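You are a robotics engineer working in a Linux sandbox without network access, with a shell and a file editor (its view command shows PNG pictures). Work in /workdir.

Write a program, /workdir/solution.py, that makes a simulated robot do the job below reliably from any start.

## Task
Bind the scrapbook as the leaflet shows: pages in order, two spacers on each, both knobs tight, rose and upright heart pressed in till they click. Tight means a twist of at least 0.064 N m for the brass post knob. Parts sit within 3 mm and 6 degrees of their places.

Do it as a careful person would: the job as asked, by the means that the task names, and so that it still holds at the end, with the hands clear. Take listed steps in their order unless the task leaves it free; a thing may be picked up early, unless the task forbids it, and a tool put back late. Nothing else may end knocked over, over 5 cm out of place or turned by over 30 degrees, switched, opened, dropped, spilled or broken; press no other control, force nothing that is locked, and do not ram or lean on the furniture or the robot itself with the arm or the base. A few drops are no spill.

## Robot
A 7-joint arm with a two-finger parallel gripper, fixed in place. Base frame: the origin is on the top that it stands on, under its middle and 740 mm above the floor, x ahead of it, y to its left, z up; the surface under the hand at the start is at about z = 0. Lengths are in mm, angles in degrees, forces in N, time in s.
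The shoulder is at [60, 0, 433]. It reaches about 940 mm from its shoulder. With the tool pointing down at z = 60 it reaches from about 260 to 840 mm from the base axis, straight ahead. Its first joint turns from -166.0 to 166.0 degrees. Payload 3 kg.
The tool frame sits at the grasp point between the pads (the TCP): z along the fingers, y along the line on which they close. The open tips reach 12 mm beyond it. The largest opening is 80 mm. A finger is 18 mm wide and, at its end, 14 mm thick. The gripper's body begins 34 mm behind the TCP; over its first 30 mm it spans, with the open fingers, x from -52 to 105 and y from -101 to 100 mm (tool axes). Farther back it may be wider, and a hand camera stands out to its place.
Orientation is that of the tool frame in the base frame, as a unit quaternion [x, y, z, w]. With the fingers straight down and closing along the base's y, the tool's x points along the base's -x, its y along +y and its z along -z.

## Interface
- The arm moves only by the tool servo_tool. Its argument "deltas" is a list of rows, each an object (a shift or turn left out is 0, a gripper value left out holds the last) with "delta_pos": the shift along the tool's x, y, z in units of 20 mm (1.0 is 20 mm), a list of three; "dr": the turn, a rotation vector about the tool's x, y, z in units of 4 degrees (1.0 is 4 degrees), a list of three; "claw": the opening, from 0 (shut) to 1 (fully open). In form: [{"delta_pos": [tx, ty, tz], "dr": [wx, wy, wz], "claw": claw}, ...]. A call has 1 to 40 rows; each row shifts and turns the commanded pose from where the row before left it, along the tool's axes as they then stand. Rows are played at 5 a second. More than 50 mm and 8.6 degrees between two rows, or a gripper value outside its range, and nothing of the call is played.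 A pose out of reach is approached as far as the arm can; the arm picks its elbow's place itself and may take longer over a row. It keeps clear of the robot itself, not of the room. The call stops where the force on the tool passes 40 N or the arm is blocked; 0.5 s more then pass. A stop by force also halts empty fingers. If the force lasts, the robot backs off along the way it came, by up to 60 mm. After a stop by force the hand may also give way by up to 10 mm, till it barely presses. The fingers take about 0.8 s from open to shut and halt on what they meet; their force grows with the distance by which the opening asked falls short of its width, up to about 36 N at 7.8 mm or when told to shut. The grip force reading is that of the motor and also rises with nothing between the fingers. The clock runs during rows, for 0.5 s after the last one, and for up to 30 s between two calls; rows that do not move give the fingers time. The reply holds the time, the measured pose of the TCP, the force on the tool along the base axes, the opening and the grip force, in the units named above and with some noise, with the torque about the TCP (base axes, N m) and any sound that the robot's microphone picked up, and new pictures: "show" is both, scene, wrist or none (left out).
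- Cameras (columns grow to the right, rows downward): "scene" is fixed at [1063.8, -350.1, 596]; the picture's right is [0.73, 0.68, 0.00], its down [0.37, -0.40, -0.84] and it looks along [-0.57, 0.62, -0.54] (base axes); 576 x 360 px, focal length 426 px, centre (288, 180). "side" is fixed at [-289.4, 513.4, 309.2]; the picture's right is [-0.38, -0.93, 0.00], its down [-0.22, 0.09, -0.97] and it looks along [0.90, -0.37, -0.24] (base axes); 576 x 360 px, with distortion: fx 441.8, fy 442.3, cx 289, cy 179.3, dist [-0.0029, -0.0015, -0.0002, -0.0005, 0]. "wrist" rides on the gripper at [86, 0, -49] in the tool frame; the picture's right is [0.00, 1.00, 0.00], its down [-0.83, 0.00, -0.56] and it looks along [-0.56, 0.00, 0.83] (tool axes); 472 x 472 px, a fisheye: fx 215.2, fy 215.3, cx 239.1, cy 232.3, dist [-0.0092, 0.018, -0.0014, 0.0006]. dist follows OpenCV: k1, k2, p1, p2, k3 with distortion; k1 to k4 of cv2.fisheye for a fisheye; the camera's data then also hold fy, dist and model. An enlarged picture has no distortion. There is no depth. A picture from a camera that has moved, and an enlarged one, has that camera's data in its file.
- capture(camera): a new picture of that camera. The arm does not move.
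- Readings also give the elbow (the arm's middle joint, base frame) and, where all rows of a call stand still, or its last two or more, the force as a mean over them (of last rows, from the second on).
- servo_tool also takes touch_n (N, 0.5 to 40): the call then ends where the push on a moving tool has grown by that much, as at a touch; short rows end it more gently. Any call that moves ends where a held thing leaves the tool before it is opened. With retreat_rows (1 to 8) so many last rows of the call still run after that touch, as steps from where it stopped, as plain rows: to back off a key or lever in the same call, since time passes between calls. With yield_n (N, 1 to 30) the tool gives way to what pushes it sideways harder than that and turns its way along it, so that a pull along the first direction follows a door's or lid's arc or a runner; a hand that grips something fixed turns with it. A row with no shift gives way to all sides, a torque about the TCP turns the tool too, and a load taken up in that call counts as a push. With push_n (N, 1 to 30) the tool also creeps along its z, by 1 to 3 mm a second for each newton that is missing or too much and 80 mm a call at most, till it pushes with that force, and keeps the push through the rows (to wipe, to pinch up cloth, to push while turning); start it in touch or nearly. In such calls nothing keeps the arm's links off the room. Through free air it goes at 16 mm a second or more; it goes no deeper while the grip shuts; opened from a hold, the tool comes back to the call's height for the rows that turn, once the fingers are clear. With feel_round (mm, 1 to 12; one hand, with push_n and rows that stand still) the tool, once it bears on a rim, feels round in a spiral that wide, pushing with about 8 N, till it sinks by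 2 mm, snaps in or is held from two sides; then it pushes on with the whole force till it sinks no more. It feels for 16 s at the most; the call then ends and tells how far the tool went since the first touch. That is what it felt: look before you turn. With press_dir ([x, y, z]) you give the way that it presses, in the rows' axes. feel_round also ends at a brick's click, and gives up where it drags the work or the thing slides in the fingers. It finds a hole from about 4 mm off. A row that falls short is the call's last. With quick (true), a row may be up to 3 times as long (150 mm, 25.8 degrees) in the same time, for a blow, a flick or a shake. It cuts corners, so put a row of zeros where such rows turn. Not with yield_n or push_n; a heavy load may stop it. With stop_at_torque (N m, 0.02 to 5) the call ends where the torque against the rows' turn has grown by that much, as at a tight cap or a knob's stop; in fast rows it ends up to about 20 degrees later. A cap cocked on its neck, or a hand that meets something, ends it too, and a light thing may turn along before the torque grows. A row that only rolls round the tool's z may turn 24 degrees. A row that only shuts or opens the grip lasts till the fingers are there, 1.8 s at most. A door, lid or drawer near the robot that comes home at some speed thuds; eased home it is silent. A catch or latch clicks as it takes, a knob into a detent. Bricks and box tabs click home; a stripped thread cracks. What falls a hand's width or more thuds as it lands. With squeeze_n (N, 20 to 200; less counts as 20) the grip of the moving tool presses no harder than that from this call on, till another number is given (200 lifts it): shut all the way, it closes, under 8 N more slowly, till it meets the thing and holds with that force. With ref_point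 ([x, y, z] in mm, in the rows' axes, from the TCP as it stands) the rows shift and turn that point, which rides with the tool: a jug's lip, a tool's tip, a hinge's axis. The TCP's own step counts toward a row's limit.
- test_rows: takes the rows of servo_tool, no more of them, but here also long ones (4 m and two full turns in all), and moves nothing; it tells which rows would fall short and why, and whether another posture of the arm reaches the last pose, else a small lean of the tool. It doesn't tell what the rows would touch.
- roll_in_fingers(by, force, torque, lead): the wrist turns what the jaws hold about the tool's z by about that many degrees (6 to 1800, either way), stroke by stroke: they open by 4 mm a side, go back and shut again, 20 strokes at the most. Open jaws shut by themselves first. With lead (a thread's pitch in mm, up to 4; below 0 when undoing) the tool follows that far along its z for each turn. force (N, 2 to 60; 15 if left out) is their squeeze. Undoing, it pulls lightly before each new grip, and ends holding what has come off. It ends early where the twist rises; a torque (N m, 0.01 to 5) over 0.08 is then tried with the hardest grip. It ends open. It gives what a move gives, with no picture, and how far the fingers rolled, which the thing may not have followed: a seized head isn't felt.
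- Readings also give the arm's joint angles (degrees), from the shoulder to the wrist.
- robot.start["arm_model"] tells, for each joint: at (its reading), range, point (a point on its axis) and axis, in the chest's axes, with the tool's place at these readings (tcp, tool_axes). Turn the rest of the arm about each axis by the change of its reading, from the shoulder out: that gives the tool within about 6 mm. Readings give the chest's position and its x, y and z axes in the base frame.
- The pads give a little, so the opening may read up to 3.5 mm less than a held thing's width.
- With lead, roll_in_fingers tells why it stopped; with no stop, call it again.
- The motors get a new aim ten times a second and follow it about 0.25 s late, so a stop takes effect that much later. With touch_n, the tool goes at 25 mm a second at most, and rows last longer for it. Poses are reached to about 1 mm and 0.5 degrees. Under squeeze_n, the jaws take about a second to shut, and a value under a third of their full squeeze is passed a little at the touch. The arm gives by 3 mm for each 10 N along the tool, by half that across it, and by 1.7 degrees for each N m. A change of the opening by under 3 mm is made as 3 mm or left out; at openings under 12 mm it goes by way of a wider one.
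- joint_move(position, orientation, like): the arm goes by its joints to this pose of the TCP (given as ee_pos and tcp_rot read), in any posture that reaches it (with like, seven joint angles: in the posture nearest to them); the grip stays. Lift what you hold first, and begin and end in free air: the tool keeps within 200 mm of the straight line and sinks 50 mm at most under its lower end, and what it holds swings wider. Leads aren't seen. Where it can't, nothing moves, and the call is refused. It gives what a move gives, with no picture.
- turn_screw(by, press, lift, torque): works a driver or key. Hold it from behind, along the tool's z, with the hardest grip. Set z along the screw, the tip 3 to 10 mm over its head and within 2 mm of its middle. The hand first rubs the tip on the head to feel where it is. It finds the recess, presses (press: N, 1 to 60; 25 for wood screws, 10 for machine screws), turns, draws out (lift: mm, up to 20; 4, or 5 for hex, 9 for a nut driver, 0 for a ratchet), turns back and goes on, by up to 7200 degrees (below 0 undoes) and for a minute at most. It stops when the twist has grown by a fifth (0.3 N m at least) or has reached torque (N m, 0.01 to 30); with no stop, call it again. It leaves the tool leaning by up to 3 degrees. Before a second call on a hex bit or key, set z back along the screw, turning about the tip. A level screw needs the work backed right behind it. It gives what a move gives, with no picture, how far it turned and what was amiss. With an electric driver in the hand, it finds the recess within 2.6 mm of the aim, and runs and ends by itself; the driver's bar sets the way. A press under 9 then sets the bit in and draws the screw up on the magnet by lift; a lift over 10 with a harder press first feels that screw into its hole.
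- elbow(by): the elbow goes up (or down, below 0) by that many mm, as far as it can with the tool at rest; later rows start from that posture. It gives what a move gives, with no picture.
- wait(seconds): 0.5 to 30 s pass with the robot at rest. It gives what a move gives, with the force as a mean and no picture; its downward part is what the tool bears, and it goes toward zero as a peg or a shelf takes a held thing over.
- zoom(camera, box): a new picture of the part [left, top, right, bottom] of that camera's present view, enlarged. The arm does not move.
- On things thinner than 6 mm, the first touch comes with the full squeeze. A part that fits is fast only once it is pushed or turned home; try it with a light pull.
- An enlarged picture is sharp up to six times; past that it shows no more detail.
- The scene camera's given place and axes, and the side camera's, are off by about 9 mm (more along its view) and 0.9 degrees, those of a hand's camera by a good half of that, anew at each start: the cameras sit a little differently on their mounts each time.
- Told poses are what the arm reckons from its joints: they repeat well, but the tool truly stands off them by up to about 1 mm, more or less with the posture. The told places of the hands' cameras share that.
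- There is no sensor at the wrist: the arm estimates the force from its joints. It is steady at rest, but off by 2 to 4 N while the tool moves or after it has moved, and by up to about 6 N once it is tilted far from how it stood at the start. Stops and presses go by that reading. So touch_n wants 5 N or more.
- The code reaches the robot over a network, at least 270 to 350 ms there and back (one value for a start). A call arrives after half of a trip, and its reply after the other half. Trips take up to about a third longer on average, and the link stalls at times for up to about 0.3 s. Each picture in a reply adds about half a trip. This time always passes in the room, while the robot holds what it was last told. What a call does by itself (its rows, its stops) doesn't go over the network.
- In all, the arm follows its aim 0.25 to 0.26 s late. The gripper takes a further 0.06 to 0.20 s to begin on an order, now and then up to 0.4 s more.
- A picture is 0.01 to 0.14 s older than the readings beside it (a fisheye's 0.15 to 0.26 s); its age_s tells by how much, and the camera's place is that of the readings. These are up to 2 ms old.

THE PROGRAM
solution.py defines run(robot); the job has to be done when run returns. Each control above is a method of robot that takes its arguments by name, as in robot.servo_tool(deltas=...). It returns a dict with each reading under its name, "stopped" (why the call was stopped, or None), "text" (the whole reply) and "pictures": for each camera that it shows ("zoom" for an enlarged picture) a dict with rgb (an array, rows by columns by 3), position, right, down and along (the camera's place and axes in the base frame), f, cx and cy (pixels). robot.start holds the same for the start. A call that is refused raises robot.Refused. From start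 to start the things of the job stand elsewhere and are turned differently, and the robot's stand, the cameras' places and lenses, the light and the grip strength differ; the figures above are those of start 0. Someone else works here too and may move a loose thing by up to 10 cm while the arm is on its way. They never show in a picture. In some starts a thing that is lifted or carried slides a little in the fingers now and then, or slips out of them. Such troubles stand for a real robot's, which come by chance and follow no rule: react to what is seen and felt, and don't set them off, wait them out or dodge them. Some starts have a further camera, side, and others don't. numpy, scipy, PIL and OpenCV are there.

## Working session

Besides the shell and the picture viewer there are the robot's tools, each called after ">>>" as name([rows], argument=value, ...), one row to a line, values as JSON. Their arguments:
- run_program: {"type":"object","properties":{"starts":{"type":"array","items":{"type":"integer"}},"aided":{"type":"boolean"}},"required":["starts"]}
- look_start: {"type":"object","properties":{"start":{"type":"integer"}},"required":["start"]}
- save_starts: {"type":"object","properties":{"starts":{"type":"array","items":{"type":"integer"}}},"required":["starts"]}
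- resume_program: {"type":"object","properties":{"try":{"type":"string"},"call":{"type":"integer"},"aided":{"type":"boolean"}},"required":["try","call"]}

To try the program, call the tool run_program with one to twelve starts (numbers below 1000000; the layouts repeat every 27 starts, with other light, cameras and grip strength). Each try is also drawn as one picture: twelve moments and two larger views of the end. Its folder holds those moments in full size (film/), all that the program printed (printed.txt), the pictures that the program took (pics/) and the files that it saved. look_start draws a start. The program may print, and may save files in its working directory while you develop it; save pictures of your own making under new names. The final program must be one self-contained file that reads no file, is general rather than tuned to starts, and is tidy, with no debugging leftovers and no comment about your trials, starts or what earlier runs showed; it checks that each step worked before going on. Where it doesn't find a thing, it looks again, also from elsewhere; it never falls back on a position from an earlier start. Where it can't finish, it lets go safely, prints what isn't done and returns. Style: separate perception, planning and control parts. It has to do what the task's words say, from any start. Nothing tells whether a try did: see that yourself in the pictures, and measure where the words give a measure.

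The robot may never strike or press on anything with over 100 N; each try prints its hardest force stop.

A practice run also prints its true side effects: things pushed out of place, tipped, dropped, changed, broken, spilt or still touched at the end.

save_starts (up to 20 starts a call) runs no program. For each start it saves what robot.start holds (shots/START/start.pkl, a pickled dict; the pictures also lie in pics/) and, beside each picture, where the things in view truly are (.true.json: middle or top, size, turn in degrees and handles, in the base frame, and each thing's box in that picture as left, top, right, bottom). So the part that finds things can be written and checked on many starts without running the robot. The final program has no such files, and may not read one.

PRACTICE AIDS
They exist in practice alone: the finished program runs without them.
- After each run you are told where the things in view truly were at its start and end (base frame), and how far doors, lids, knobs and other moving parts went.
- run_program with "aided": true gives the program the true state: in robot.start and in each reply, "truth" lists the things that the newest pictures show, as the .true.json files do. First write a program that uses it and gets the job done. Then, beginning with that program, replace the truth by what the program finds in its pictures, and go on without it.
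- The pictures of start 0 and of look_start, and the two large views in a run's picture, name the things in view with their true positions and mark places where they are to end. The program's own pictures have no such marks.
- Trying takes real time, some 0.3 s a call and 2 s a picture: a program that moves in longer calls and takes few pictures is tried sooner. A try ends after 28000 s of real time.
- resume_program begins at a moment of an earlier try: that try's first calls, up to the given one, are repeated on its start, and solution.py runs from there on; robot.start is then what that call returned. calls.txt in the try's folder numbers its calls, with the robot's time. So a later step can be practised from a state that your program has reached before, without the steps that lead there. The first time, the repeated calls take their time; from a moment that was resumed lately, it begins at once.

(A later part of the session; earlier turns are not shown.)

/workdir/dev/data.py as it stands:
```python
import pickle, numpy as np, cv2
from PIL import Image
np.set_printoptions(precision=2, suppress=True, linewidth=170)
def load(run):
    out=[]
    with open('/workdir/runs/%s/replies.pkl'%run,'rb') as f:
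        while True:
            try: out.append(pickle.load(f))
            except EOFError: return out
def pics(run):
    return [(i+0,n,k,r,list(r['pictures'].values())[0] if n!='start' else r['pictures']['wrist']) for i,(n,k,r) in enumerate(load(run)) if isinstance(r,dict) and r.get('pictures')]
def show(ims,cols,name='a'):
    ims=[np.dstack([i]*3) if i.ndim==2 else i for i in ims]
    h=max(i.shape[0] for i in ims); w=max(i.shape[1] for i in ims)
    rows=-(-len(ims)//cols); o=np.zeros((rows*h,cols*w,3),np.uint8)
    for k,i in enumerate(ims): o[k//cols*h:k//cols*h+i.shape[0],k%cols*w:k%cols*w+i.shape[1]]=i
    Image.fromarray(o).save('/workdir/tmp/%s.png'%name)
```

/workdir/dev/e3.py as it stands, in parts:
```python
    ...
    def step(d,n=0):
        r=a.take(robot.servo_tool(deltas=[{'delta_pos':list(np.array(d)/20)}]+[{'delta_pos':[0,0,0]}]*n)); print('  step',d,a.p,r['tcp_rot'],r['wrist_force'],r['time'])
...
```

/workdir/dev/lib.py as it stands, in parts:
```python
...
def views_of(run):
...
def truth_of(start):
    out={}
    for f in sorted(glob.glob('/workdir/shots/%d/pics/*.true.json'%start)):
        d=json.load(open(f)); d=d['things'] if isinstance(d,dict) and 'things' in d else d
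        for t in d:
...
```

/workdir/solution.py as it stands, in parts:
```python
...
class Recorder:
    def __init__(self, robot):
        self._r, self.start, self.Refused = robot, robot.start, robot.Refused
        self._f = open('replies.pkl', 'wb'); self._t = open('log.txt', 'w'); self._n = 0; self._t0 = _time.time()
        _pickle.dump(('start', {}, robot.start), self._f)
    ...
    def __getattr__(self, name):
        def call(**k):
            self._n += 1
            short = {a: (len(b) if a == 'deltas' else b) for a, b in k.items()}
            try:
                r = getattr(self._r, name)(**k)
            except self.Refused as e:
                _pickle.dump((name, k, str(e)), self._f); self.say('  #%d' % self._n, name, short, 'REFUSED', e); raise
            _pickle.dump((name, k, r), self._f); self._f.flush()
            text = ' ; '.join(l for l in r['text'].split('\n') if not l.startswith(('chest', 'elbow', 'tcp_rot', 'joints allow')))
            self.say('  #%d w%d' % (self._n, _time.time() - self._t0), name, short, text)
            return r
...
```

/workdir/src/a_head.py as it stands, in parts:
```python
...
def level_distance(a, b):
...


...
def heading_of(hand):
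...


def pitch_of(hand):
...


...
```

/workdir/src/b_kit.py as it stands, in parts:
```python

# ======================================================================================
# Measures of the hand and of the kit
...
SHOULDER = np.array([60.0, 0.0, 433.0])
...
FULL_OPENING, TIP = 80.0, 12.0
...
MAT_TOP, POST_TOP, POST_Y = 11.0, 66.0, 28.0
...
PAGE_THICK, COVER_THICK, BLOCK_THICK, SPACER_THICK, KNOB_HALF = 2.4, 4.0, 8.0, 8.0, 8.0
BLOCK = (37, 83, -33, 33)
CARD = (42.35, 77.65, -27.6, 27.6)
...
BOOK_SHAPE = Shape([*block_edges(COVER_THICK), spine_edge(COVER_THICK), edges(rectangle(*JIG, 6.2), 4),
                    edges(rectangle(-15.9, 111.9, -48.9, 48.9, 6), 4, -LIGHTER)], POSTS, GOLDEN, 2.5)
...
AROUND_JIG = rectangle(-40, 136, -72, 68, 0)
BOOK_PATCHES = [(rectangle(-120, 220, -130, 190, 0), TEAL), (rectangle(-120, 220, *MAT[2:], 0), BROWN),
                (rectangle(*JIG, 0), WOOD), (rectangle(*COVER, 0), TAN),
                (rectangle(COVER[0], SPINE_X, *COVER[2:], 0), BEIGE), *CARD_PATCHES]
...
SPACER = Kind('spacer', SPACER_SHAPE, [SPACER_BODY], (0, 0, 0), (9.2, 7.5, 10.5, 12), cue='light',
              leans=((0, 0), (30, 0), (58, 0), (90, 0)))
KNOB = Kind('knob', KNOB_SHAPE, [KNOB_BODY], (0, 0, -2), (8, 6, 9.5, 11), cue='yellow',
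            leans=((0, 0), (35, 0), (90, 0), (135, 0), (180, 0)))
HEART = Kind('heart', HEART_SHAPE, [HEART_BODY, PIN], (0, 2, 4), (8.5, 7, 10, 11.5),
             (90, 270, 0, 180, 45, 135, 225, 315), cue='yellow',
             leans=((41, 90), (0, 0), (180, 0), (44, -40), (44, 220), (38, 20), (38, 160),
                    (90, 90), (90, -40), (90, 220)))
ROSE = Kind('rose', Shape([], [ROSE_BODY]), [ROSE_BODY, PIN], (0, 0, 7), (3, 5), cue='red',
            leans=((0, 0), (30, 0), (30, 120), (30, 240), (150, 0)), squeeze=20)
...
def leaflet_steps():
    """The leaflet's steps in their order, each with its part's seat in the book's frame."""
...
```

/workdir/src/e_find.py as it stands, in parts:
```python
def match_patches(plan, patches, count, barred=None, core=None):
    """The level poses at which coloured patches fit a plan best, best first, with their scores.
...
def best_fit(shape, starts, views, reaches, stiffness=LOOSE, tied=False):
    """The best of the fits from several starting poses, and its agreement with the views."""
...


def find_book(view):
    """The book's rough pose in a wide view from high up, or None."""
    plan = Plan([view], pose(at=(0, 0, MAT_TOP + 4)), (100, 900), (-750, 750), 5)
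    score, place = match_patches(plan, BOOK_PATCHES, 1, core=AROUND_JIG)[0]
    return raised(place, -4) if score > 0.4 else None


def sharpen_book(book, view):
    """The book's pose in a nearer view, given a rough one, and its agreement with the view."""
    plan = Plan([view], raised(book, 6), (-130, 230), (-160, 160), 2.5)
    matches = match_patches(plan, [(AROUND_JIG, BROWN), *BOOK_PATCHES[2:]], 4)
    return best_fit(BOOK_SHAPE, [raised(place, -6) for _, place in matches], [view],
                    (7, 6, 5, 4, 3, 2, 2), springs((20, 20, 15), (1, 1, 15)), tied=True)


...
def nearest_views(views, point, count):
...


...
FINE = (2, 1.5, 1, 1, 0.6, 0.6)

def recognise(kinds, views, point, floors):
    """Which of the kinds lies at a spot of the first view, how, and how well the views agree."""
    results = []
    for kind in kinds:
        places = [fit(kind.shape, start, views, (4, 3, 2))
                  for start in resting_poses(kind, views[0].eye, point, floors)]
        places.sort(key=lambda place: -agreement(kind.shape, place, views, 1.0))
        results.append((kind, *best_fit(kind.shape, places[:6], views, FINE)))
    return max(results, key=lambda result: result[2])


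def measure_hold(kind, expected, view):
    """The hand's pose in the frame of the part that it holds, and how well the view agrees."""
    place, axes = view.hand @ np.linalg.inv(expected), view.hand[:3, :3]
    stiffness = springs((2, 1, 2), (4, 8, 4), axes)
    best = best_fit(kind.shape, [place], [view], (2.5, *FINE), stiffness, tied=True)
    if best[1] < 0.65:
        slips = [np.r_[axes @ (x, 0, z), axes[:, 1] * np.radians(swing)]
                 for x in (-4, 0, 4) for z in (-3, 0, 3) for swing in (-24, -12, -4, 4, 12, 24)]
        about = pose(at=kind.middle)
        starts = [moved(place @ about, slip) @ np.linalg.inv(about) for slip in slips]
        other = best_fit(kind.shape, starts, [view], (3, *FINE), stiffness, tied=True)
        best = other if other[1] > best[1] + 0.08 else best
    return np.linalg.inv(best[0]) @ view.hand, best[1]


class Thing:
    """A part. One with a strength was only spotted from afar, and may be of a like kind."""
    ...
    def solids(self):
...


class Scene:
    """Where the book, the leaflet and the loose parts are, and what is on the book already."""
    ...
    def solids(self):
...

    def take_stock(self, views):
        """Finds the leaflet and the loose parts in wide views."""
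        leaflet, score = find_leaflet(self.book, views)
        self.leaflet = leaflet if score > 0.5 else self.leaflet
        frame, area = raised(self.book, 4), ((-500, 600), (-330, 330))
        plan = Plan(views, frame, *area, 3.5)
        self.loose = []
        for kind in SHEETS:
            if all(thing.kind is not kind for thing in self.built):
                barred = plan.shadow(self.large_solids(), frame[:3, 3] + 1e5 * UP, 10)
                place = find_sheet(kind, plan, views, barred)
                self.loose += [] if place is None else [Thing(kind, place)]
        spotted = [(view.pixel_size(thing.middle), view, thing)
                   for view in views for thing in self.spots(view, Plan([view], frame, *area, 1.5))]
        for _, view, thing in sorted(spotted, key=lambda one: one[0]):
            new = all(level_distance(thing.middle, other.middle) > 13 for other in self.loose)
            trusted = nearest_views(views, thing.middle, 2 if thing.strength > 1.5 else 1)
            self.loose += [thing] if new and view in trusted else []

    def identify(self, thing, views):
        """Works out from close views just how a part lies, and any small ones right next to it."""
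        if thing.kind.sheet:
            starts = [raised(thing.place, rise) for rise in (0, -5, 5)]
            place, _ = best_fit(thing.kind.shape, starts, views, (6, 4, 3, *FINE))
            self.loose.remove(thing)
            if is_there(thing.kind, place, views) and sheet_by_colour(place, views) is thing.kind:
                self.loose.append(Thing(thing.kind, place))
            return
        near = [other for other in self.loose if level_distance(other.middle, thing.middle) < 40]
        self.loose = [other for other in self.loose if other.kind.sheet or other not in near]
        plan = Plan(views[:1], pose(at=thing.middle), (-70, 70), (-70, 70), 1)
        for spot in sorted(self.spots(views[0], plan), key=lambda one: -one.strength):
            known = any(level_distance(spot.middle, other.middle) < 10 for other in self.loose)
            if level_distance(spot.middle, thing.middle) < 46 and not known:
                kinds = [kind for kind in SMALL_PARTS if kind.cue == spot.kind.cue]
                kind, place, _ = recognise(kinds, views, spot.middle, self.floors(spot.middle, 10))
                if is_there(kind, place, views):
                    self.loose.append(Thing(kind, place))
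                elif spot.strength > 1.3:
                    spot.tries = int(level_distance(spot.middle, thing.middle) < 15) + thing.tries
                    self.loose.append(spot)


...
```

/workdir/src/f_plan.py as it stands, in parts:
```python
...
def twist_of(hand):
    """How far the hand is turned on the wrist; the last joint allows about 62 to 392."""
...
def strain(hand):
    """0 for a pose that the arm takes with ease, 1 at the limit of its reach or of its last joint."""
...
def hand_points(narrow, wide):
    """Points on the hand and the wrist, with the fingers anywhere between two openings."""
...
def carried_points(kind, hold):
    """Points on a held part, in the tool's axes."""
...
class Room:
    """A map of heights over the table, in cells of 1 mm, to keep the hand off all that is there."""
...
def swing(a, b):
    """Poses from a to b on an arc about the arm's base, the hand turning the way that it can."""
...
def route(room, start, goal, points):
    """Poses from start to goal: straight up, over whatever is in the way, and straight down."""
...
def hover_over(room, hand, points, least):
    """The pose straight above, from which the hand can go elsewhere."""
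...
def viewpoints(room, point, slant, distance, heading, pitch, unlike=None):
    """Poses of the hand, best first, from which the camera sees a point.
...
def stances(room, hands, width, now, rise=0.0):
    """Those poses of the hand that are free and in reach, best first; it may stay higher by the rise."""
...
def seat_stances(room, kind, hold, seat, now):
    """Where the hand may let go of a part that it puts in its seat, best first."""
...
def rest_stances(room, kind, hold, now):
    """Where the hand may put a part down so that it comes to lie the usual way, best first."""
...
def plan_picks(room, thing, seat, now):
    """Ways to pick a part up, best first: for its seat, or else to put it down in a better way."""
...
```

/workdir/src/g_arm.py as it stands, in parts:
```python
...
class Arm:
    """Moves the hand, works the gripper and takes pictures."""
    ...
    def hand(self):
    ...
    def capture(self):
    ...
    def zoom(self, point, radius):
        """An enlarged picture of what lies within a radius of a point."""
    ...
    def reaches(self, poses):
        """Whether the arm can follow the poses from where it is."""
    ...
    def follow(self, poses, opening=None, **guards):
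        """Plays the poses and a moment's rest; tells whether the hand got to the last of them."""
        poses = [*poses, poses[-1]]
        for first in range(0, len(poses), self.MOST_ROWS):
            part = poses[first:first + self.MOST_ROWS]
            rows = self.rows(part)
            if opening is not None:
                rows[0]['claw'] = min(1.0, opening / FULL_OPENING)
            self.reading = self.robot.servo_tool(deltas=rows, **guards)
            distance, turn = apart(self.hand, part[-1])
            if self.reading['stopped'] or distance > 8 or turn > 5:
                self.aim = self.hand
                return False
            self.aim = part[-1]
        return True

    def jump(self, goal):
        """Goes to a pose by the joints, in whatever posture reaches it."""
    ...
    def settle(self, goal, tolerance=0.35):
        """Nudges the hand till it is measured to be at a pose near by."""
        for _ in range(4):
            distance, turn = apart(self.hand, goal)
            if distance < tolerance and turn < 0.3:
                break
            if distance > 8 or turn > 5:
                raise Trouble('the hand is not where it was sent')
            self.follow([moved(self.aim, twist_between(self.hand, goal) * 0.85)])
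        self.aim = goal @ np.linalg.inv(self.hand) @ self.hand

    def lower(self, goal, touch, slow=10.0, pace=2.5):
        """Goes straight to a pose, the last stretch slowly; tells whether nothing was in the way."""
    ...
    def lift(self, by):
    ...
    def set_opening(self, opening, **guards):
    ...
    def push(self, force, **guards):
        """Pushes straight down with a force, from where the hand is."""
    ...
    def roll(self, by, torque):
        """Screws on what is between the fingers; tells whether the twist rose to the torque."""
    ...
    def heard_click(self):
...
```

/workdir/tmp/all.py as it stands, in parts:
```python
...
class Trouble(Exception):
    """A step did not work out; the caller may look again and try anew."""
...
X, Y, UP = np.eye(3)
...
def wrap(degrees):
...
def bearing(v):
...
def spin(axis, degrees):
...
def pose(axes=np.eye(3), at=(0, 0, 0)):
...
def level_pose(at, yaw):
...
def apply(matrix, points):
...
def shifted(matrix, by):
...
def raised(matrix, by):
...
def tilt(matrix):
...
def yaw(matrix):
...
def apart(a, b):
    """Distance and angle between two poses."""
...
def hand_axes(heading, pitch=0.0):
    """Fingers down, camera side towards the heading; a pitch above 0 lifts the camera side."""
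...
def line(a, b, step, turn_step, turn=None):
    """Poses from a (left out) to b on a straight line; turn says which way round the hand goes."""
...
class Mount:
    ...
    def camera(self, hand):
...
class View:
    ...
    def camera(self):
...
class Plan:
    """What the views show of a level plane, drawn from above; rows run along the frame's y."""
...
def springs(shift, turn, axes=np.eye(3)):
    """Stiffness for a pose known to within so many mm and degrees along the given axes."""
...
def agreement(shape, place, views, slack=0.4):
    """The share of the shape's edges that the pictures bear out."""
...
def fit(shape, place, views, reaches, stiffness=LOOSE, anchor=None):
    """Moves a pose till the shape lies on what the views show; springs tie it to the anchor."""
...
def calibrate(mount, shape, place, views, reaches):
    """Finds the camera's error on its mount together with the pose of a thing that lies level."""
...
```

```bash
cd /workdir && sed -i 's/self.aim = goal @ np.linalg.inv(self.hand) @ self.hand/self.aim = goal/' src/g_arm.py && cat > src/h_job.py <<'E'


# ======================================================================================
# The job
# ======================================================================================

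KNOB_TORQUE = 0.1
PRESS_FORCES = {HEART: (12, 17, 22, 27, 32), ROSE: (10, 14, 18, 22)}


class Worker:
    """Looks about, and picks up, carries and puts down parts."""

    def __init__(self, robot):
        self.arm = Arm(robot)
        self.scene = self.room = None
        self.held = self.hold = None  # the kind of part in the fingers, and the hand's pose on it
        self.surveys = 0

    def update_room(self):
        self.room = Room(self.scene)

    def moving_points(self, opening=None):
        widths = (self.arm.width, self.arm.width if opening is None else opening)
        points = hand_points(4 * int(min(widths) // 4), 4 * int(max(widths) // 4 + 1))
        return points if self.held is None else np.vstack([points, carried_points(self.held, self.hold)])

    def run_along(self, poses, opening=None):
        if not self.arm.follow(poses, opening):
            raise Trouble('the move was cut short')

    def travel(self, goals, opening=None):
        """Goes to the first of some poses that the arm can get to."""
        goals = list(itertools.islice(goals, 6))
        for unwound in (False, True):
            for goal in goals:
                poses = route(self.room, self.arm.aim, goal, self.moving_points(opening))
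                if self.arm.reaches(poses):
                    return self.run_along(poses, opening)
            if goals and not unwound:
                self.unwind()
        raise Trouble('a place is out of reach')

    def unwind(self):
        """Takes the arm to an easy posture, high over the table."""
        self.arm.lift(max(10, 200 - self.arm.aim[2, 3]))
        around = bearing(self.scene.book[:3, 3] - SHOULDER)
        easy = pose(hand_axes(around + 230), SHOULDER + spin(UP, around) @ (440, 0, -130))
        if not self.arm.follow(swing(self.arm.aim, easy)) or self.held is None:
            self.arm.jump(easy)

    def look(self, point, radius, slant, distance, heading=None, pitch=0, unlike=None, opening=None):
        """Goes where the camera sees a point and takes a picture; an enlarged one, given a radius."""
        heading = heading_of(self.arm.aim) if heading is None else heading
        self.travel(viewpoints(self.room, point, slant, distance, heading, pitch, unlike), opening)
        return self.arm.capture() if radius is None else self.arm.zoom(point, radius)

    def find_board(self):
        """Searches the table for the book from high up."""
        for around in (bearing(self.arm.aim[:3, 3] - SHOULDER), 0, 45, -45, 80, -80, 20, -20):
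            top = raised(self.arm.aim, max(0, 360 - self.arm.aim[2, 3]))
            high = pose(hand_axes(around + 180, 30), SHOULDER + spin(UP, around) @ (415, 0, 17))
            if not self.arm.follow(line(self.arm.aim, top, 40, 8) + swing(top, high), FULL_OPENING):
                self.arm.jump(high)
            book = find_book(self.arm.capture())
            if book is not None:
                book, score = sharpen_book(book, self.arm.zoom(apply(book, (48, 0, 0)), 170))
                if score > 0.45 and self.measure_book(book):
                    return
        raise Trouble('the book was not found')

    def measure_book(self, book):
        """Views the book from all round, to learn just where it is and how the camera is mounted."""
        self.scene, views = Scene(book), []
        self.update_room()
        around = bearing(book[:3, 3] - SHOULDER)
        for twist, slant, pitch, distance in ((130, 20, 0, 190), (180, 8, 0, 170), (225, 30, 25, 190),
                                              (270, 34, 0, 200), (320, 15, 0, 170)):
            views.append(self.look(apply(book, (44, 0, 10)), 88, slant, distance, around + twist, pitch))
            if len(views) == 1:
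                book, _ = sharpen_book(book, views[0])
                drop = MAT_TOP - book[2, 3]
                book = level_pose(book[:3, 3] + drop * UP, yaw(book))
                self.arm.mount.error = self.arm.mount.error @ pose(at=drop * views[0].camera[2, :3])
            book = calibrate(self.arm.mount, BOOK_SHAPE, book, views, (7, 5, 4, 3, 2, 1.5))
        book = calibrate(self.arm.mount, BOOK_SHAPE, book, views, (1.5, 1, 1, 0.7, 0.7))
        self.scene = Scene(level_pose(book[:3, 3], yaw(book)))
        self.update_room()
        return min(agreement(BOOK_SHAPE, book, [view]) for view in views) > 0.4

    def survey(self):
        """Looks over the whole board for the loose parts; each time from other places than the last."""
        book, near = self.scene.book, self.surveys % 2
        self.surveys += 1
        places = ([(-260, 120), (-200, -90), (40, -90), (40, 140), (330, 120), (300, -90)] if near
                  else [(-210, 40), (40, 40), (290, 40)])
        points = [apply(book, (x, y, 0)) for x, y in places]
        if level_distance(points[-1], self.arm.aim[:3, 3]) < level_distance(points[0], self.arm.aim[:3, 3]):
            points.reverse()
        views = []
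        for point in points:
            radius = level_distance(point, SHOULDER)
            point[:2] = (SHOULDER + (point - SHOULDER) * np.clip(radius, 360, 700) / radius)[:2]
            views.append(self.look(point, None, 22, 260 if near else 320, yaw(book) - 90, 15,
                                   opening=FULL_OPENING))
        self.scene.take_stock(views)
        self.update_room()

    def room_without(self, thing):
        self.scene.loose.remove(thing)
        room = Room(self.scene)
        self.scene.loose.append(thing)
        return room

    def examine(self, thing, seat):
        """Looks at a part closely, from above and at a slant; gives it as it was found, or None."""
        heading, pitch = None, 0
        if not thing.rough:
            for pick in itertools.islice(plan_picks(self.room_without(thing), thing, seat, self.arm.aim), 1):
                heading, pitch = heading_of(pick.grasp), round(pitch_of(pick.grasp))
        kind, point = thing.kind, thing.middle
        radius, slant, distance = (80, 33, 158) if kind.sheet else (52, 40, 134)
        above = self.look(point, radius + 6, 4, distance + 10, heading, max(pitch, 0), opening=FULL_OPENING)
        aside = self.look(point, radius, slant, distance, None, pitch, above.eye)
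        self.scene.identify(thing, [above, aside])
        self.update_room()
        found = [other for other in self.scene.loose if level_distance(other.middle, point) < 30]
        if not found and (not thing.rough or thing.strength > 1.7):
            raise Trouble(f'a {kind.name} is not where it was')
        return found, [above, aside]

    def find(self, kind, seat):
        """A part of a kind, known closely, and the views that show it."""
        for _ in range(8):
            likely = [thing for thing in self.scene.loose if thing.tries == 0 and
                      (thing.kind is kind or thing.rough and thing.kind.cue == kind.cue)]
            if not likely:
                break
            found, views = self.examine(max(likely, key=lambda thing: thing.strength or 1.9), seat)
            for thing in found:
                if thing.kind is kind and not thing.rough and thing.tries == 0:
                    return thing, views
        raise Trouble(f'no {kind.name} was found')

    def choose_pick(self, room, thing, seat):
        """The best way to pick a part up that the arm can go through with."""
        start = self.arm.aim
        for pick in plan_picks(room, thing, seat, start):
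            over, there = raised(pick.grasp, 50), raised(pick.drop, 50)
            onward = [pick.grasp, over, *swing(over, there)[::2], there, pick.drop]
            if self.arm.reaches([*swing(start, over)[::2], over, *onward]):
                return pick
        thing.tries += 1
        raise Trouble(f'no way was found to take the {thing.kind.name}')

    def pick_up(self, thing, views, seat):
        """Takes a part, after a last look from right above it."""
        kind, room = thing.kind, self.room_without(thing)
        pick = self.choose_pick(room, thing, seat)
        opening = min(FULL_OPENING, pick.hold.width + 2 * FINGER_GAP)
        hover = hover_over(self.room, pick.grasp, hand_points(pick.hold.width, opening), 40)
        grasp, (distance, turn) = pick.grasp, apart(hover, self.arm.aim)
        self.travel([hover], opening)
        if distance > 30 or turn > 10:
            views = [*views, self.arm.zoom(thing.middle, 80 if kind.sheet else 35)]
            place = fit(kind.shape, thing.place, views[-1:], FINE, springs((1, 1, 0.1), 0.3), thing.place)
            if agreement(kind.shape, place, views[-1:]) < 0.25:
                raise Trouble(f'the {kind.name} is not where it was')
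            grasp, thing.place = place @ np.linalg.inv(thing.place) @ grasp, place
        self.close_on(kind, grasp, pick.hold.width)
        self.scene.loose.remove(thing)
        self.room, self.held, self.hold = room, kind, centred(kind, thing.place, self.arm.hand)
        top = hover_over(room, self.arm.aim, self.moving_points(), 25)
        if not self.arm.lift(top[2, 3] - self.arm.aim[2, 3]):
            raise Trouble(f'the {kind.name} was not lifted')
        self.check_hold()

    def close_on(self, kind, grasp, width):
        """Goes down over a part and shuts the fingers on it."""
        above = raised(grasp, 12 if kind is not ROSE else 18)
        self.arm.lower(above, 8, slow=0)
        self.arm.settle(above, 0.6)
        if not self.arm.lower(grasp, 8, slow=20, pace=3) and self.arm.hand[2, 3] > grasp[2, 3] + 1.5:
            raise Trouble(f'the fingers met something on their way to the {kind.name}')
        self.arm.settle(grasp, 0.6)
        self.arm.set_opening(0, squeeze_n=kind.squeeze)
        if not width - 6 < self.arm.width < width + 3:
            self.arm.set_opening(width + 2 * FINGER_GAP)
            raise Trouble(f'the fingers did not close on the {kind.name}')

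    def check_hold(self):
        """Sees how the held part sits in the fingers now."""
        if self.arm.width < 5:
            raise Trouble(f'the {self.held.name} has slipped out')
        middle = apply(self.arm.hand @ np.linalg.inv(self.hold), self.held.middle)
        view = self.arm.zoom(middle, 70 if self.held.sheet else self.held.radius + 14)
        hold, score = measure_hold(self.held, self.hold, view)
        if score < 0.3:
            raise Trouble(f'the {self.held.name} is not seen well in the fingers')
        change, self.hold = apart(hold, self.hold), hold
        return change

    def let_go(self):
        """Opens the fingers a little and draws them up."""
        self.arm.set_opening(min(FULL_OPENING, self.arm.width + 2 * FINGER_GAP + 2))
        self.held = None
        self.arm.lift(25)

    def put_down(self):
        """Lays the held part on a free spot, the usual way up as far as the hand can turn it."""
        kind, hold = self.held, self.hold
        rests = [rest.hand for rest in rest_stances(self.room, kind, hold, self.arm.aim)]
        for rest in rests[:10]:
            hover = hover_over(self.room, rest, self.moving_points(), 20)
            if self.arm.reaches([*swing(self.arm.aim, hover), rest]):
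                self.travel([hover])
                self.arm.lower(rest, 6, slow=15)
                place = self.arm.hand @ np.linalg.inv(hold)
                self.let_go()
                self.scene.loose.append(Thing(kind, place, None if kind.sheet else 3.0))
                return self.update_room()
        raise Trouble(f'there is no free spot for the {kind.name}')

    def recover(self):
        """Frees the hand and takes stock anew."""
        self.arm.lift(30)
        if self.arm.width < 5:
            self.held = None
        if self.held is not None:
            self.put_down()
        self.survey()


class Binder(Worker):
    """Does the leaflet's steps, and sees that each is done before it goes on."""

    def __init__(self, robot):
        super().__init__(robot)
        self.delivered = False  # the step's part was let go on the book
        self.fast = False  # it was felt to go tight, or heard to click

    def do(self, step):
        kind, seat = step.kind, self.scene.book @ step.seat
        self.delivered = self.fast = False
        upset = False
        for _ in range(14):
            try:
                if upset:
                    self.recover()
                upset = False
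                place = self.inspect(kind, seat) if self.delivered else None
                if place is None:
                    self.deliver(kind, seat)
                elif is_home(kind, place, seat) and (self.fast or kind not in (KNOB, HEART, ROSE)):
                    self.scene.built.append(Thing(kind, place if kind is ROSE else seat))
                    return self.update_room()
                else:
                    self.drive_home(Thing(kind, place), seat)
            except Trouble as trouble:
                print(f'{step.name}: {trouble}')
                upset = True
        raise Trouble('too many tries')

    def deliver(self, kind, seat):
        """Fetches a part and puts it on the book, or else puts it down to take it in a better way."""
        self.delivered = self.fast = False
        self.pick_up(*self.find(kind, seat), seat)
        for attempt in range(3):
            drop = self.hover_over_seat(seat)
            if drop is None:
                break
            if self.insert(drop, feel=attempt > 0):
                self.delivered = True
                return self.tighten() if kind is KNOB else self.let_go()
            self.arm.lift(self.entry(drop)[2, 3] + 8 - self.arm.aim[2, 3])
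        self.put_down()

    def entry(self, drop):
        """The hand's pose at which the held part is about to meet its post or socket."""
        lowest = apply(drop @ np.linalg.inv(self.hold), self.held.points)[:, 2].min()
        mouth = SOCKET_TOP if self.held in (HEART, ROSE) else POST_TOP
        return raised(drop, self.scene.book[2, 3] + mouth - lowest)

    def hover_over_seat(self, seat):
        """Brings the held part over its seat; gives the pose to lower it to, or None if there is none."""
        looked = False
        for _ in range(4):
            drops = (stance.hand for stance in seat_stances(self.room, self.held, self.hold, seat, self.arm.aim))
            for drop in itertools.islice(drops, 6):
                hover = hover_over(self.room, self.entry(drop), self.moving_points(), 8)
                if self.arm.reaches([*swing(self.arm.aim, hover), drop]):
                    break
            else:
                return None
            if looked and np.less(apart(hover, self.arm.aim), (12, 12)).all():
                return drop
            self.travel([hover])
            self.check_hold()
            looked = True
        return None

    def insert(self, drop, feel):
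        """Lowers the held part on to its post, or its pin into the socket; tells whether it went in."""
        kind, entry = self.held, self.entry(drop)
        self.arm.lower(raised(entry, 3), 8, slow=0)
        self.arm.settle(raised(entry, 3))
        if kind.sheet:
            self.arm.lower(raised(entry, -8), 8, slow=11, pace=2)
            if self.check_hold()[1] > 2 or self.arm.hand[2, 3] > entry[2, 3] - 5:
                return False
            self.arm.lower(raised(drop, -0.5), 10, slow=5, pace=2)
            return self.arm.hand[2, 3] < drop[2, 3] + 2.5
        enough = {SPACER: 6.0, KNOB: 0.6}.get(kind, 2.2)
        self.arm.lower(drop, 6, slow=40, pace=1.5 if kind is not SPACER else 2.5)
        if feel and entry[2, 3] - self.arm.hand[2, 3] < enough:
            self.arm.push(8, feel_round=3)
            self.arm.lower(shifted(self.arm.aim, (drop[2, 3] - self.arm.aim[2, 3]) * UP), 6, slow=40)
        return entry[2, 3] - self.arm.hand[2, 3] > enough

    def tighten(self):
        """Screws the knob between the fingers down till it is tight."""
        self.held = None
        self.fast = any(self.arm.roll(1800, KNOB_TORQUE) for _ in range(5))
        self.arm.lift(25)

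    def inspect(self, kind, seat):
        """Looks for a part at its seat; gives its pose there, or None."""
        middle = apply(seat, kind.middle)
        for turn in (0, 90):
            radius, distance = (80, 150) if kind.sheet else (kind.radius + 16, 128)
            view = self.look(middle, radius, 38, distance, heading_of(self.arm.aim) + turn,
                             round(pitch_of(self.arm.aim)) if turn == 0 else 0)
            place, score = find_on_seat(kind, seat, view)
            if score > 0.4:
                return place
        self.delivered = False
        raise Trouble(f'the {kind.name} is not seen in its place')

    def drive_home(self, thing, seat):
        """Sees to a part that is on its post or in its socket, but not yet as it should be."""
        kind = thing.kind
        if kind in (HEART, ROSE) and (kind is ROSE or abs(wrap(yaw(thing.place) - yaw(seat))) < 3):
            return self.press(thing)
        self.delivered = False
        self.scene.loose.append(thing)
        self.update_room()

    def press(self, thing):
        """Presses the heart or the rose into its socket with the shut fingers, till it clicks."""
        top = apply(thing.place, (0, 0, thing.kind.points[:, 2].max()))
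        hands = [pose(hand_axes(yaw(self.scene.book) + turn), top + TIP * UP) for turn in range(0, 360, 15)]
        found = stances(self.room, hands, 0, self.arm.aim)
        self.travel((raised(stance.hand, 25) for stance in found), 0)
        self.arm.lower(raised(self.arm.aim, -32), 5, slow=16, pace=1.2)
        self.fast = self.arm.heard_click()
        for force in PRESS_FORCES[thing.kind]:
            if not self.fast:
                self.arm.push(force)
                self.fast = self.arm.heard_click()
        self.arm.lift(25)

    def withdraw(self):
        """Puts down whatever is in the fingers and takes the hand clear."""
        self.arm.lift(30)
        if self.held is not None and self.arm.width > 5:
            try:
                self.put_down()
            except Trouble:
                self.arm.lower(raised(self.arm.aim, -self.arm.aim[2, 3]), 6, slow=0)
                self.let_go()
        self.arm.lift(max(10, 220 - self.arm.aim[2, 3]))


def run(robot):
    binder, steps = Binder(robot), leaflet_steps()
    try:
        binder.find_board()
        binder.survey()
        while steps:
            binder.do(steps[0])
            steps.pop(0)
        print('The scrapbook is bound.')
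    except (Trouble, robot.Refused) as trouble:
        print(f'Stopped: {trouble}. Not done: {", ".join(step.name for step in steps)}.')
    binder.withdraw()
E
cat >> src/e_find.py <<'E'


def centred(kind, place, hand):
    """The hand's pose in a part's frame, once the fingers have drawn the part into their middle."""
    hold = np.linalg.inv(place) @ hand
    across = (kind.solids[0] - hold[:3, 3]) @ hold[:3, 1]
    return shifted(hold, hold[:3, 1] * (across.min() + across.max()) / 2)


def find_on_seat(kind, seat, view):
    """The pose of a part that should be in its seat or just over it, and how well the view agrees."""
    rises = {KNOB: (0, 3, 6), HEART: (0, 2), ROSE: (0, 2)}.get(kind, (0,))
    turns = {HEART: (0, -12, 12), ROSE: range(0, 360, 15)}.get(kind, (0,))
    starts = [seat @ level_pose((0, 0, rise), turn) for rise in rises for turn in turns]
    stiffness = springs(2, 3) if kind.sheet else springs((0.3, 0.3, 3), (2, 2, 10))
    return best_fit(kind.shape, starts, [view], (3, *FINE), stiffness, tied=True)


def is_home(kind, place, seat):
    """Whether a part sits in its seat, with something to spare."""
    turn = 0 if kind.round else abs(wrap(yaw(place) - yaw(seat)))
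    return apart(place, seat)[0] < 1.8 and tilt(place) < 4.5 and turn < 4
E
python - <<'E'
s=open('/workdir/src/b_kit.py').read()
s=s.replace("BLOCK = (37,","SOCKET_TOP = 2 * (COVER_THICK + BLOCK_THICK) + 4 * (PAGE_THICK + SPACER_THICK)\nBLOCK = (37,")
open('/workdir/src/b_kit.py','w').write(s)
E
cat > dev/rec.py <<'E'


# ---- development wrapper
import pickle as _pickle, time as _time, sys as _sys, traceback as _tb
_LOG = [None]
def say(*a):
    print(*a, file=_LOG[0] or _sys.stdout, flush=True)
class Recorder:
    def __init__(self, robot):
        self._r, self.start, self.Refused = robot, robot.start, robot.Refused
        self._f = open('replies.pkl', 'wb'); _LOG[0] = open('log.txt', 'w'); self._n = 0; self._t0 = _time.time()
        _pickle.dump(('start', {}, robot.start), self._f)
    def __getattr__(self, name):
        def call(**k):
            self._n += 1
            short = ' '.join('%s=%s' % (a, len(b) if a == 'deltas' else np.round(b, 2).tolist() if isinstance(b, list) else b) for a, b in k.items() if a != 'camera')
            try:
                r = getattr(self._r, name)(**k)
            except self.Refused as e:
                _pickle.dump((name, k, str(e)), self._f); say('  #%d' % self._n, name, short, 'REFUSED', e); raise
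            _pickle.dump((name, k, r), self._f); self._f.flush()
            keep = [l for l in r['text'].split('\n') if not l.startswith(('chest', 'elbow', 'tcp_rot', 'joints allow', 'torque', 'grasp_f', 'truth', 'picture'))]
            text = ' ; '.join(keep).replace('ee_pos: ', '').replace('wrist_force: ', 'F').replace('joint angles: ', 'q').replace('width: ', 'w').replace('time: ', 't')
            say('  #%d w%d' % (self._n, _time.time() - self._t0), name.replace('servo_tool', 'go'), short, text[:420])
            return r
        return call
def _b(p):
    return 'None' if p is None else '%s t%.1f y%.1f' % (np.round(p[:3, 3], 1).tolist(), tilt(p), yaw(p))
def _h(p):
    return 'None' if p is None else '%s h%.0f p%.0f tw%.0f' % (np.round(p[:3, 3], 1).tolist(), heading_of(p), pitch_of(p), twist_of(p))
def _inhand(h):
    p = np.linalg.inv(h)
    return 'part at %s z-axis %s' % (np.round(p[:3, 3], 2).tolist(), np.round(np.degrees(np.arcsin(np.clip(p[:2, 2], -1, 1))), 1).tolist())
def _spy(owner, name, after=None, before=None):
    f = owner[name] if isinstance(owner, dict) else getattr(owner, name)
    def g(*a, **k):
        if before: say('>', name, before(*a, **k))
        t = _time.process_time(); r = f(*a, **k); t = _time.process_time() - t
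        if after: say('<', name, after(r, *a, **k), '(%.1fs)' % t if t > 1 else '')
        return r
    if isinstance(owner, dict): owner[name] = g
    else: setattr(owner, name, g)
_G = globals()
_spy(_G, 'find_book', lambda r, *a: _b(r))
_spy(_G, 'sharpen_book', lambda r, *a: '%s %.2f' % (_b(r[0]), r[1]))
_spy(Worker, 'measure_book', lambda r, s, b: '%s %s mount %s %s' % (r, _b(s.scene.book), np.round(s.arm.mount.error[:3, 3], 2), np.round(Rotation.from_matrix(s.arm.mount.error[:3, :3]).as_rotvec(degrees=True), 2)))
_spy(Scene, 'take_stock', lambda r, s, v: 'leaflet %s ' % _b(np.linalg.inv(s.book) @ s.leaflet) + '; '.join('%s %s %s' % (t.kind.name, np.round(t.middle).astype(int).tolist(), '%.1f' % t.strength if t.rough else 't%.0f' % tilt(t.place)) for t in s.loose))
_spy(_G, 'recognise', lambda r, *a: '%s %s %.2f' % (r[0].name, _b(r[1]), r[2]))
_spy(_G, 'is_there', lambda r, k, p, V: '%s %s %s %s' % (r, k.name, _b(p), [round(agreement(k.shape, p, [v]), 2) for v in V]))
_spy(Worker, 'choose_pick', lambda r, *a: 'cost %.1f w%d %s grasp %s drop %s' % (r.cost, r.hold.width, _inhand(r.hold.matrix), _h(r.grasp), _h(r.drop)))
_spy(_G, 'measure_hold', lambda r, k, e, v: '%s %.2f (expected %s) turn %.1f' % (_inhand(r[0]), r[1], _inhand(e), apart(r[0], e)[1]))
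_spy(_G, 'find_on_seat', lambda r, k, s, v: '%s %.2f' % (_b(np.linalg.inv(s) @ r[0]), r[1]))
_spy(Binder, 'insert', lambda r, s, d, feel: '%s depth %.1f left %.1f' % (r, s.entry(d)[2, 3] - s.arm.hand[2, 3], s.arm.hand[2, 3] - d[2, 3]), lambda s, d, feel: _h(d))
_spy(Binder, 'do', None, lambda s, st: '======== ' + st.name)
for _n in ('survey', 'recover', 'put_down', 'unwind'): _spy(Worker, _n, None, lambda *a: '')
_print = print
def print(*a, **k):
    if 'file' not in k: _print('!!', *a, file=_LOG[0] or _sys.stdout, flush=True)
    if _LOG[0] or 'file' in k: _print(*a, **k)
_run = run
def run(robot):
    robot = Recorder(robot)
    try:
        _run(robot)
    except Exception:
        say(_tb.format_exc()); raise
    say('END')
E
cat > dev/build.sh <<'E'
#!/bin/bash
cd /workdir; cat src/*.py > tmp/all.py; if [ "$1" = final ]; then cp tmp/all.py solution.py; else cat tmp/all.py dev/rec.py $1 > solution.py; fi; python -m pyflakes solution.py 2>/dev/null; python -c "import ast;ast.parse(open('solution.py').read())"; wc -l solution.py
E
chmod +x dev/build.sh; dev/build.sh
cat > dev/t1.py <<'E'
from lib import *
import time
books=pickle.load(open('/workdir/tmp/books.pkl','rb'))
for s in books:
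    m,V,L=views_of('011_start%d'%s); B,err=books[s]
    t0=time.time(); P=find_book(V[0]); t1=time.time()
    plan = Plan([V[0]], pose(at=(0, 0, MAT_TOP + 4)), (100, 900), (-750, 750), 5)
    sc=[round(a,2) for a,_ in match_patches(plan, BOOK_PATCHES, 6, core=AROUND_JIG)]
    near=nearest_views(V[1:],B[:3,3],1)[0]
    if P is None: print(s,'none',sc); P=B
    Q,q=sharpen_book(P,near); t2=time.time()
    print(s,'book',sc,np.round(apart(P,B),1),np.round(apart(Q,B),1),'%.2f'%q,'t %.1f %.1f'%(t1-t0,t2-t1))
    m.error=err; S=Scene(B); t0=time.time(); S.take_stock(V[1:]); t1=time.time()
    print('   ',[(t.kind.name[:6],round(t.strength or 0,1)) for t in S.loose],'%.1f'%(t1-t0))
    R=Room(S); t2=time.time()
    for st in leaflet_steps()[:2]:
        th=[t for t in S.loose if t.kind is st.kind][0]; S.loose.remove(th); R=Room(S); t3=time.time()
        p=next(plan_picks(R,th,B@st.seat,V[1].hand),None); print('     ',st.name,p and (round(p.cost,1),round(pitch_of(p.grasp)),round(twist_of(p.grasp)),round(twist_of(p.drop)),p.drop[2,3].round(1)),'%.2f %.2f'%(t2-t1,time.time()-t3))
E
cd dev; python t1.py
```

```text
1768 solution.py
0 book [0.6, 0.51, 0.5, 0.38, 0.38, 0.37] [3.8 0.1] [5.  0.3] 0.67 t 3.6 4.0
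    [('pink p', 0), ('green ', 0), ('yellow', 0), ('blue p', 0), ('front ', 0), ('spacer', 1.9), ('spacer', 2.1), ('spacer', 1.7), ('knob', 2.2), ('spacer', 2.3), ('knob', 2.2), ('spacer', 2.1), ('rose', 2.4), ('spacer', 1.6), ('spacer', 1.2), ('spacer', 1.1), ('spacer', 1.2), ('knob', 2.4), ('spacer', 1.7), ('spacer', 2.4), ('spacer', 1.9), ('spacer', 2.6), ('spacer', 1.8), ('spacer', 2.3), ('spacer', 1.3)] 13.3
      pink page (0.3, 0, 218, 155, np.float64(38.6)) 0.10 0.18
      upper spacer on the pink page (1.9, 0, 276, 269, np.float64(45.8)) 0.10 2.90
2 book [0.54, 0.46, 0.42, 0.37, 0.36, 0.35] [19.4  3.2] [13.   0.6] 0.73 t 4.0 4.4
    [('pink p', 0), ('green ', 0), ('yellow', 0), ('blue p', 0), ('front ', 0), ('rose', 2.5), ('knob', 2.3), ('knob', 2.7), ('spacer', 2.1), ('knob', 2.3), ('spacer', 2.2), ('spacer', 2.1), ('spacer', 1.7), ('spacer', 1.7), ('spacer', 1.9), ('spacer', 2.3), ('spacer', 2.6), ('spacer', 2.0), ('spacer', 2.5), ('spacer', 2.1), ('spacer', 2.7), ('spacer', 1.1), ('spacer', 1.3), ('spacer', 2.9)] 13.8
      pink page None 0.13 0.01
      upper spacer on the pink page (1.7, 0, 142, 146, np.float64(45.8)) 0.13 2.98
3 book [0.56, 0.46, 0.46, 0.37, 0.37, 0.37] [12.4  0.1] [1.9 0.4] 0.72 t 3.2 4.3
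    [('pink p', 0), ('green ', 0), ('yellow', 0), ('blue p', 0), ('front ', 0), ('knob', 2.2), ('knob', 2.3), ('spacer', 1.7), ('rose', 2.3), ('spacer', 1.7), ('knob', 2.6), ('spacer', 1.3), ('spacer', 1.6), ('spacer', 2.4), ('spacer', 1.9), ('spacer', 1.0), ('spacer', 2.4), ('spacer', 2.3), ('spacer', 2.9), ('spacer', 2.7), ('spacer', 2.9), ('spacer', 1.6), ('spacer', 2.9), ('spacer', 2.0), ('spacer', 3.0)] 12.3
      pink page (0.6, 0, 319, 349, np.float64(38.6)) 0.09 0.04
      upper spacer on the pink page (1.8, 0, 200, 194, np.float64(45.8)) 0.09 2.38
5 book [0.48, 0.4, 0.39, 0.32, 0.31, 0.31] [8.1 0.1] [2.1 0.6] 0.72 t 2.8 3.7
    [('pink p', 0), ('green ', 0), ('yellow', 0), ('blue p', 0), ('front ', 0), ('rose', 2.6), ('knob', 2.2), ('spacer', 1.8), ('spacer', 1.9), ('knob', 2.0), ('spacer', 2.0), ('knob', 2.5), ('spacer', 1.9), ('spacer', 1.3), ('spacer', 1.4), ('spacer', 1.4), ('spacer', 1.3), ('spacer', 2.5), ('spacer', 2.4), ('spacer', 2.0), ('spacer', 2.1), ('spacer', 2.4), ('spacer', 2.3), ('spacer', 2.2), ('spacer', 1.2), ('spacer', 2.4)] 12.4
      pink page None 0.10 0.01
      upper spacer on the pink page (2.1, 0, 248, 240, np.float64(45.8)) 0.10 3.12
6 book [0.55, 0.47, 0.46, 0.4, 0.37, 0.37] [9.2 3.2] [5.4 0.5] 0.67 t 2.5 3.4
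    [('pink p', 0), ('green ', 0), ('yellow', 0), ('blue p', 0), ('front ', 0), ('knob', 2.3), ('knob', 2.4), ('rose', 2.5), ('spacer', 2.2), ('spacer', 2.1), ('spacer', 2.2), ('spacer', 1.8), ('spacer', 2.0), ('spacer', 2.2), ('knob', 2.3), ('spacer', 1.8), ('spacer', 2.2), ('spacer', 1.9), ('spacer', 2.7), ('spacer', 2.3), ('spacer', 2.2), ('spacer', 1.6), ('spacer', 1.8), ('spacer', 1.2)] 12.3
      pink page (0.6, 0, 316, 346, np.float64(38.6)) 0.10 0.05
      upper spacer on the pink page (1.7, 0, 241, 236, np.float64(45.9)) 0.10 2.69
7 book [0.6, 0.49, 0.49, 0.4, 0.37, 0.37] [8.7 0. ] [3.9 0.6] 0.66 t 3.0 3.9
    [('pink p', 0), ('green ', 0), ('yellow', 0), ('blue p', 0), ('front ', 0), ('spacer', 2.1), ('spacer', 2.1), ('knob', 2.5), ('rose', 2.5), ('spacer', 2.2), ('spacer', 2.0), ('spacer', 2.0), ('spacer', 2.3), ('knob', 2.6), ('spacer', 2.2), ('spacer', 1.4), ('knob', 2.6), ('spacer', 1.9), ('spacer', 2.8), ('spacer', 2.7), ('spacer', 1.7), ('spacer', 2.4), ('spacer', 1.5), ('spacer', 2.7)] 13.0
      pink page (1.1, 0, 294, 150, np.float64(38.6)) 0.10 0.08
      upper spacer on the pink page (1.7, 0, 194, 188, np.float64(45.9)) 0.10 2.62
9 book [0.61, 0.5, 0.47, 0.4, 0.38, 0.36] [4.4 0.1] [2.2 0.6] 0.60 t 3.0 4.1
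    [('pink p', 0), ('green ', 0), ('yellow', 0), ('blue p', 0), ('front ', 0), ('spacer', 1.8), ('spacer', 2.0), ('spacer', 1.9), ('spacer', 2.0), ('rose', 2.4), ('knob', 1.8), ('spacer', 2.1), ('knob', 2.2), ('spacer', 1.4), ('knob', 2.6), ('spacer', 2.2), ('spacer', 1.5), ('spacer', 1.8), ('spacer', 2.5), ('spacer', 1.9), ('spacer', 1.9), ('spacer', 1.2), ('spacer', 1.8)] 13.1
      pink page (np.float64(1.2), 0, 303, 342, np.float64(38.6)) 0.10 0.09
      upper spacer on the pink page (1.7, 0, 234, 230, np.float64(45.9)) 0.10 2.27
13 book [0.59, 0.5, 0.5, 0.41, 0.39, 0.38] [5.1 0.1] [11.   0.3] 0.69 t 3.5 4.7
    [('pink p', 0), ('green ', 0), ('yellow', 0), ('blue p', 0), ('front ', 0), ('spacer', 2.1), ('spacer', 1.9), ('rose', 2.5), ('knob', 2.2), ('spacer', 2.0), ('knob', 2.4), ('spacer', 1.8), ('spacer', 2.2), ('spacer', 2.4), ('spacer', 2.1), ('spacer', 1.3), ('spacer', 1.1), ('spacer', 1.5), ('knob', 2.4), ('spacer', 1.9), ('spacer', 2.8), ('spacer', 2.5), ('spacer', 2.3), ('spacer', 1.5)] 11.1
      pink page (0.3, 0, 147, 150, np.float64(38.6)) 0.08 0.03
      upper spacer on the pink page (1.6, 0, 203, 203, np.float64(45.8)) 0.08 1.79
```

```bash
cd /workdir/dev && cat > t2.py <<'E'
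from lib import *
books=pickle.load(open('/workdir/tmp/books.pkl','rb'))
SC={}
for s in (0,2,3,5):
    m,V,L=views_of('011_start%d'%s); B,err=books[s]
    m.error=err; S=Scene(B); S.take_stock(V[1:])
    T=truth_of(s)
    print(s,[(np.round(apply(np.linalg.inv(B),t.middle)[:2]).astype(int).tolist(),round(t.strength,1)) for t in S.loose if t.rough and t.kind is SPACER and min(level_distance(t.middle,x['centre']) for x in T)>12])
    for th in S.loose[:5]:
        print('  ',th.kind.name,'r=%.0f'%level_distance(th.middle,SHOULDER),'rel yaw %.0f'%wrap(yaw(th.place)-bearing(th.middle-SHOULDER)),'tilt %.0f'%tilt(th.place),[(h,p,round(strain(th.place@pose(hand_axes(h,p),(60,0,15))),1)) for h in (0,180,90,270) for p in (-14,0,14,25) if strain(th.place@pose(hand_axes(h,p),(60,0,15)))<1.6 and level_distance(th.middle,SHOULDER)>740])
E
python t2.py
```

```text
0 [([-108, 194], 1.2), ([-61, 196], 1.1), ([-145, 194], 1.2), ([578, -17], 1.9), ([581, 16], 2.6), ([585, 57], 1.8), ([609, 27], 2.3), ([609, 76], 1.3)]
   pink page r=402 rel yaw 38 tilt 1 []
   green page r=733 rel yaw 134 tilt 8 []
   yellow page r=270 rel yaw 28 tilt 0 []
   blue page r=748 rel yaw -140 tilt 1 [(0, -14, 0), (0, 0, np.float64(0.1)), (0, 14, np.float64(1.2)), (180, -14, 1.3), (180, 0, 1.4), (180, 14, 1.5), (180, 25, 1.6), (90, -14, np.float64(1.0)), (90, 0, np.float64(0.1)), (90, 14, 0), (90, 25, 0), (270, -14, 0), (270, 0, np.float64(0.1)), (270, 14, np.float64(1.0))]
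   front cover r=534 rel yaw -37 tilt 1 []
2 [([575, -16], 2.0), ([581, 18], 2.5), ([582, 58], 2.1), ([610, 32], 2.7), ([610, 73], 1.1), ([610, -63], 1.3), ([615, 11], 2.9)]
   pink page r=840 rel yaw -145 tilt 0 [(180, 25, 1.3)]
   green page r=269 rel yaw -24 tilt 1 []
   yellow page r=715 rel yaw -164 tilt 0 []
   blue page r=385 rel yaw 105 tilt 7 []
   front cover r=542 rel yaw -142 tilt 1 []
3 [([-275, 170], 1.0), ([576, -16], 2.3), ([583, 13], 2.9), ([583, 55], 2.7), ([611, 30], 2.9), ([611, 78], 1.6), ([583, 27], 2.9), ([590, -24], 2.0), ([615, 7], 3.0)]
   pink page r=339 rel yaw -40 tilt 1 []
   green page r=777 rel yaw -141 tilt 9 [(0, -14, np.float64(0.3)), (0, 0, np.float64(1.1)), (180, 0, 1.5), (180, 14, 1.5), (180, 25, 1.6), (90, 0, np.float64(1.1)), (90, 14, np.float64(0.3)), (90, 25, 0), (270, -14, np.float64(0.3)), (270, 0, np.float64(1.1))]
   yellow page r=251 rel yaw 163 tilt 1 []
   blue page r=835 rel yaw -158 tilt 0 [(0, -14, np.float64(1.6)), (180, 14, np.float64(1.6)), (180, 25, np.float64(1.0))]
   front cover r=568 rel yaw -24 tilt 1 []
5 [([211, 169], 1.3), ([117, -91], 1.4), ([575, -16], 2.0), ([581, 14], 2.1), ([584, 56], 2.4), ([611, 28], 2.3), ([611, 44], 2.2), ([611, 75], 1.2), ([585, 31], 2.4)]
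   pink page r=831 rel yaw -134 tilt 1 [(180, 25, 1.4), (90, 25, np.float64(1.2))]
   green page r=229 rel yaw 4 tilt 1 []
   yellow page r=770 rel yaw -57 tilt 1 [(0, 0, np.float64(0.8)), (0, 14, np.float64(0.3)), (0, 25, 0), (180, -14, np.float64(0.3)), (180, 0, np.float64(0.8)), (90, 0, 1.1), (90, 14, 1.2), (90, 25, 1.2), (270, -14, 0), (270, 0, np.float64(0.8))]
   blue page r=453 rel yaw 30 tilt 8 []
   front cover r=550 rel yaw -138 tilt 1 []
```

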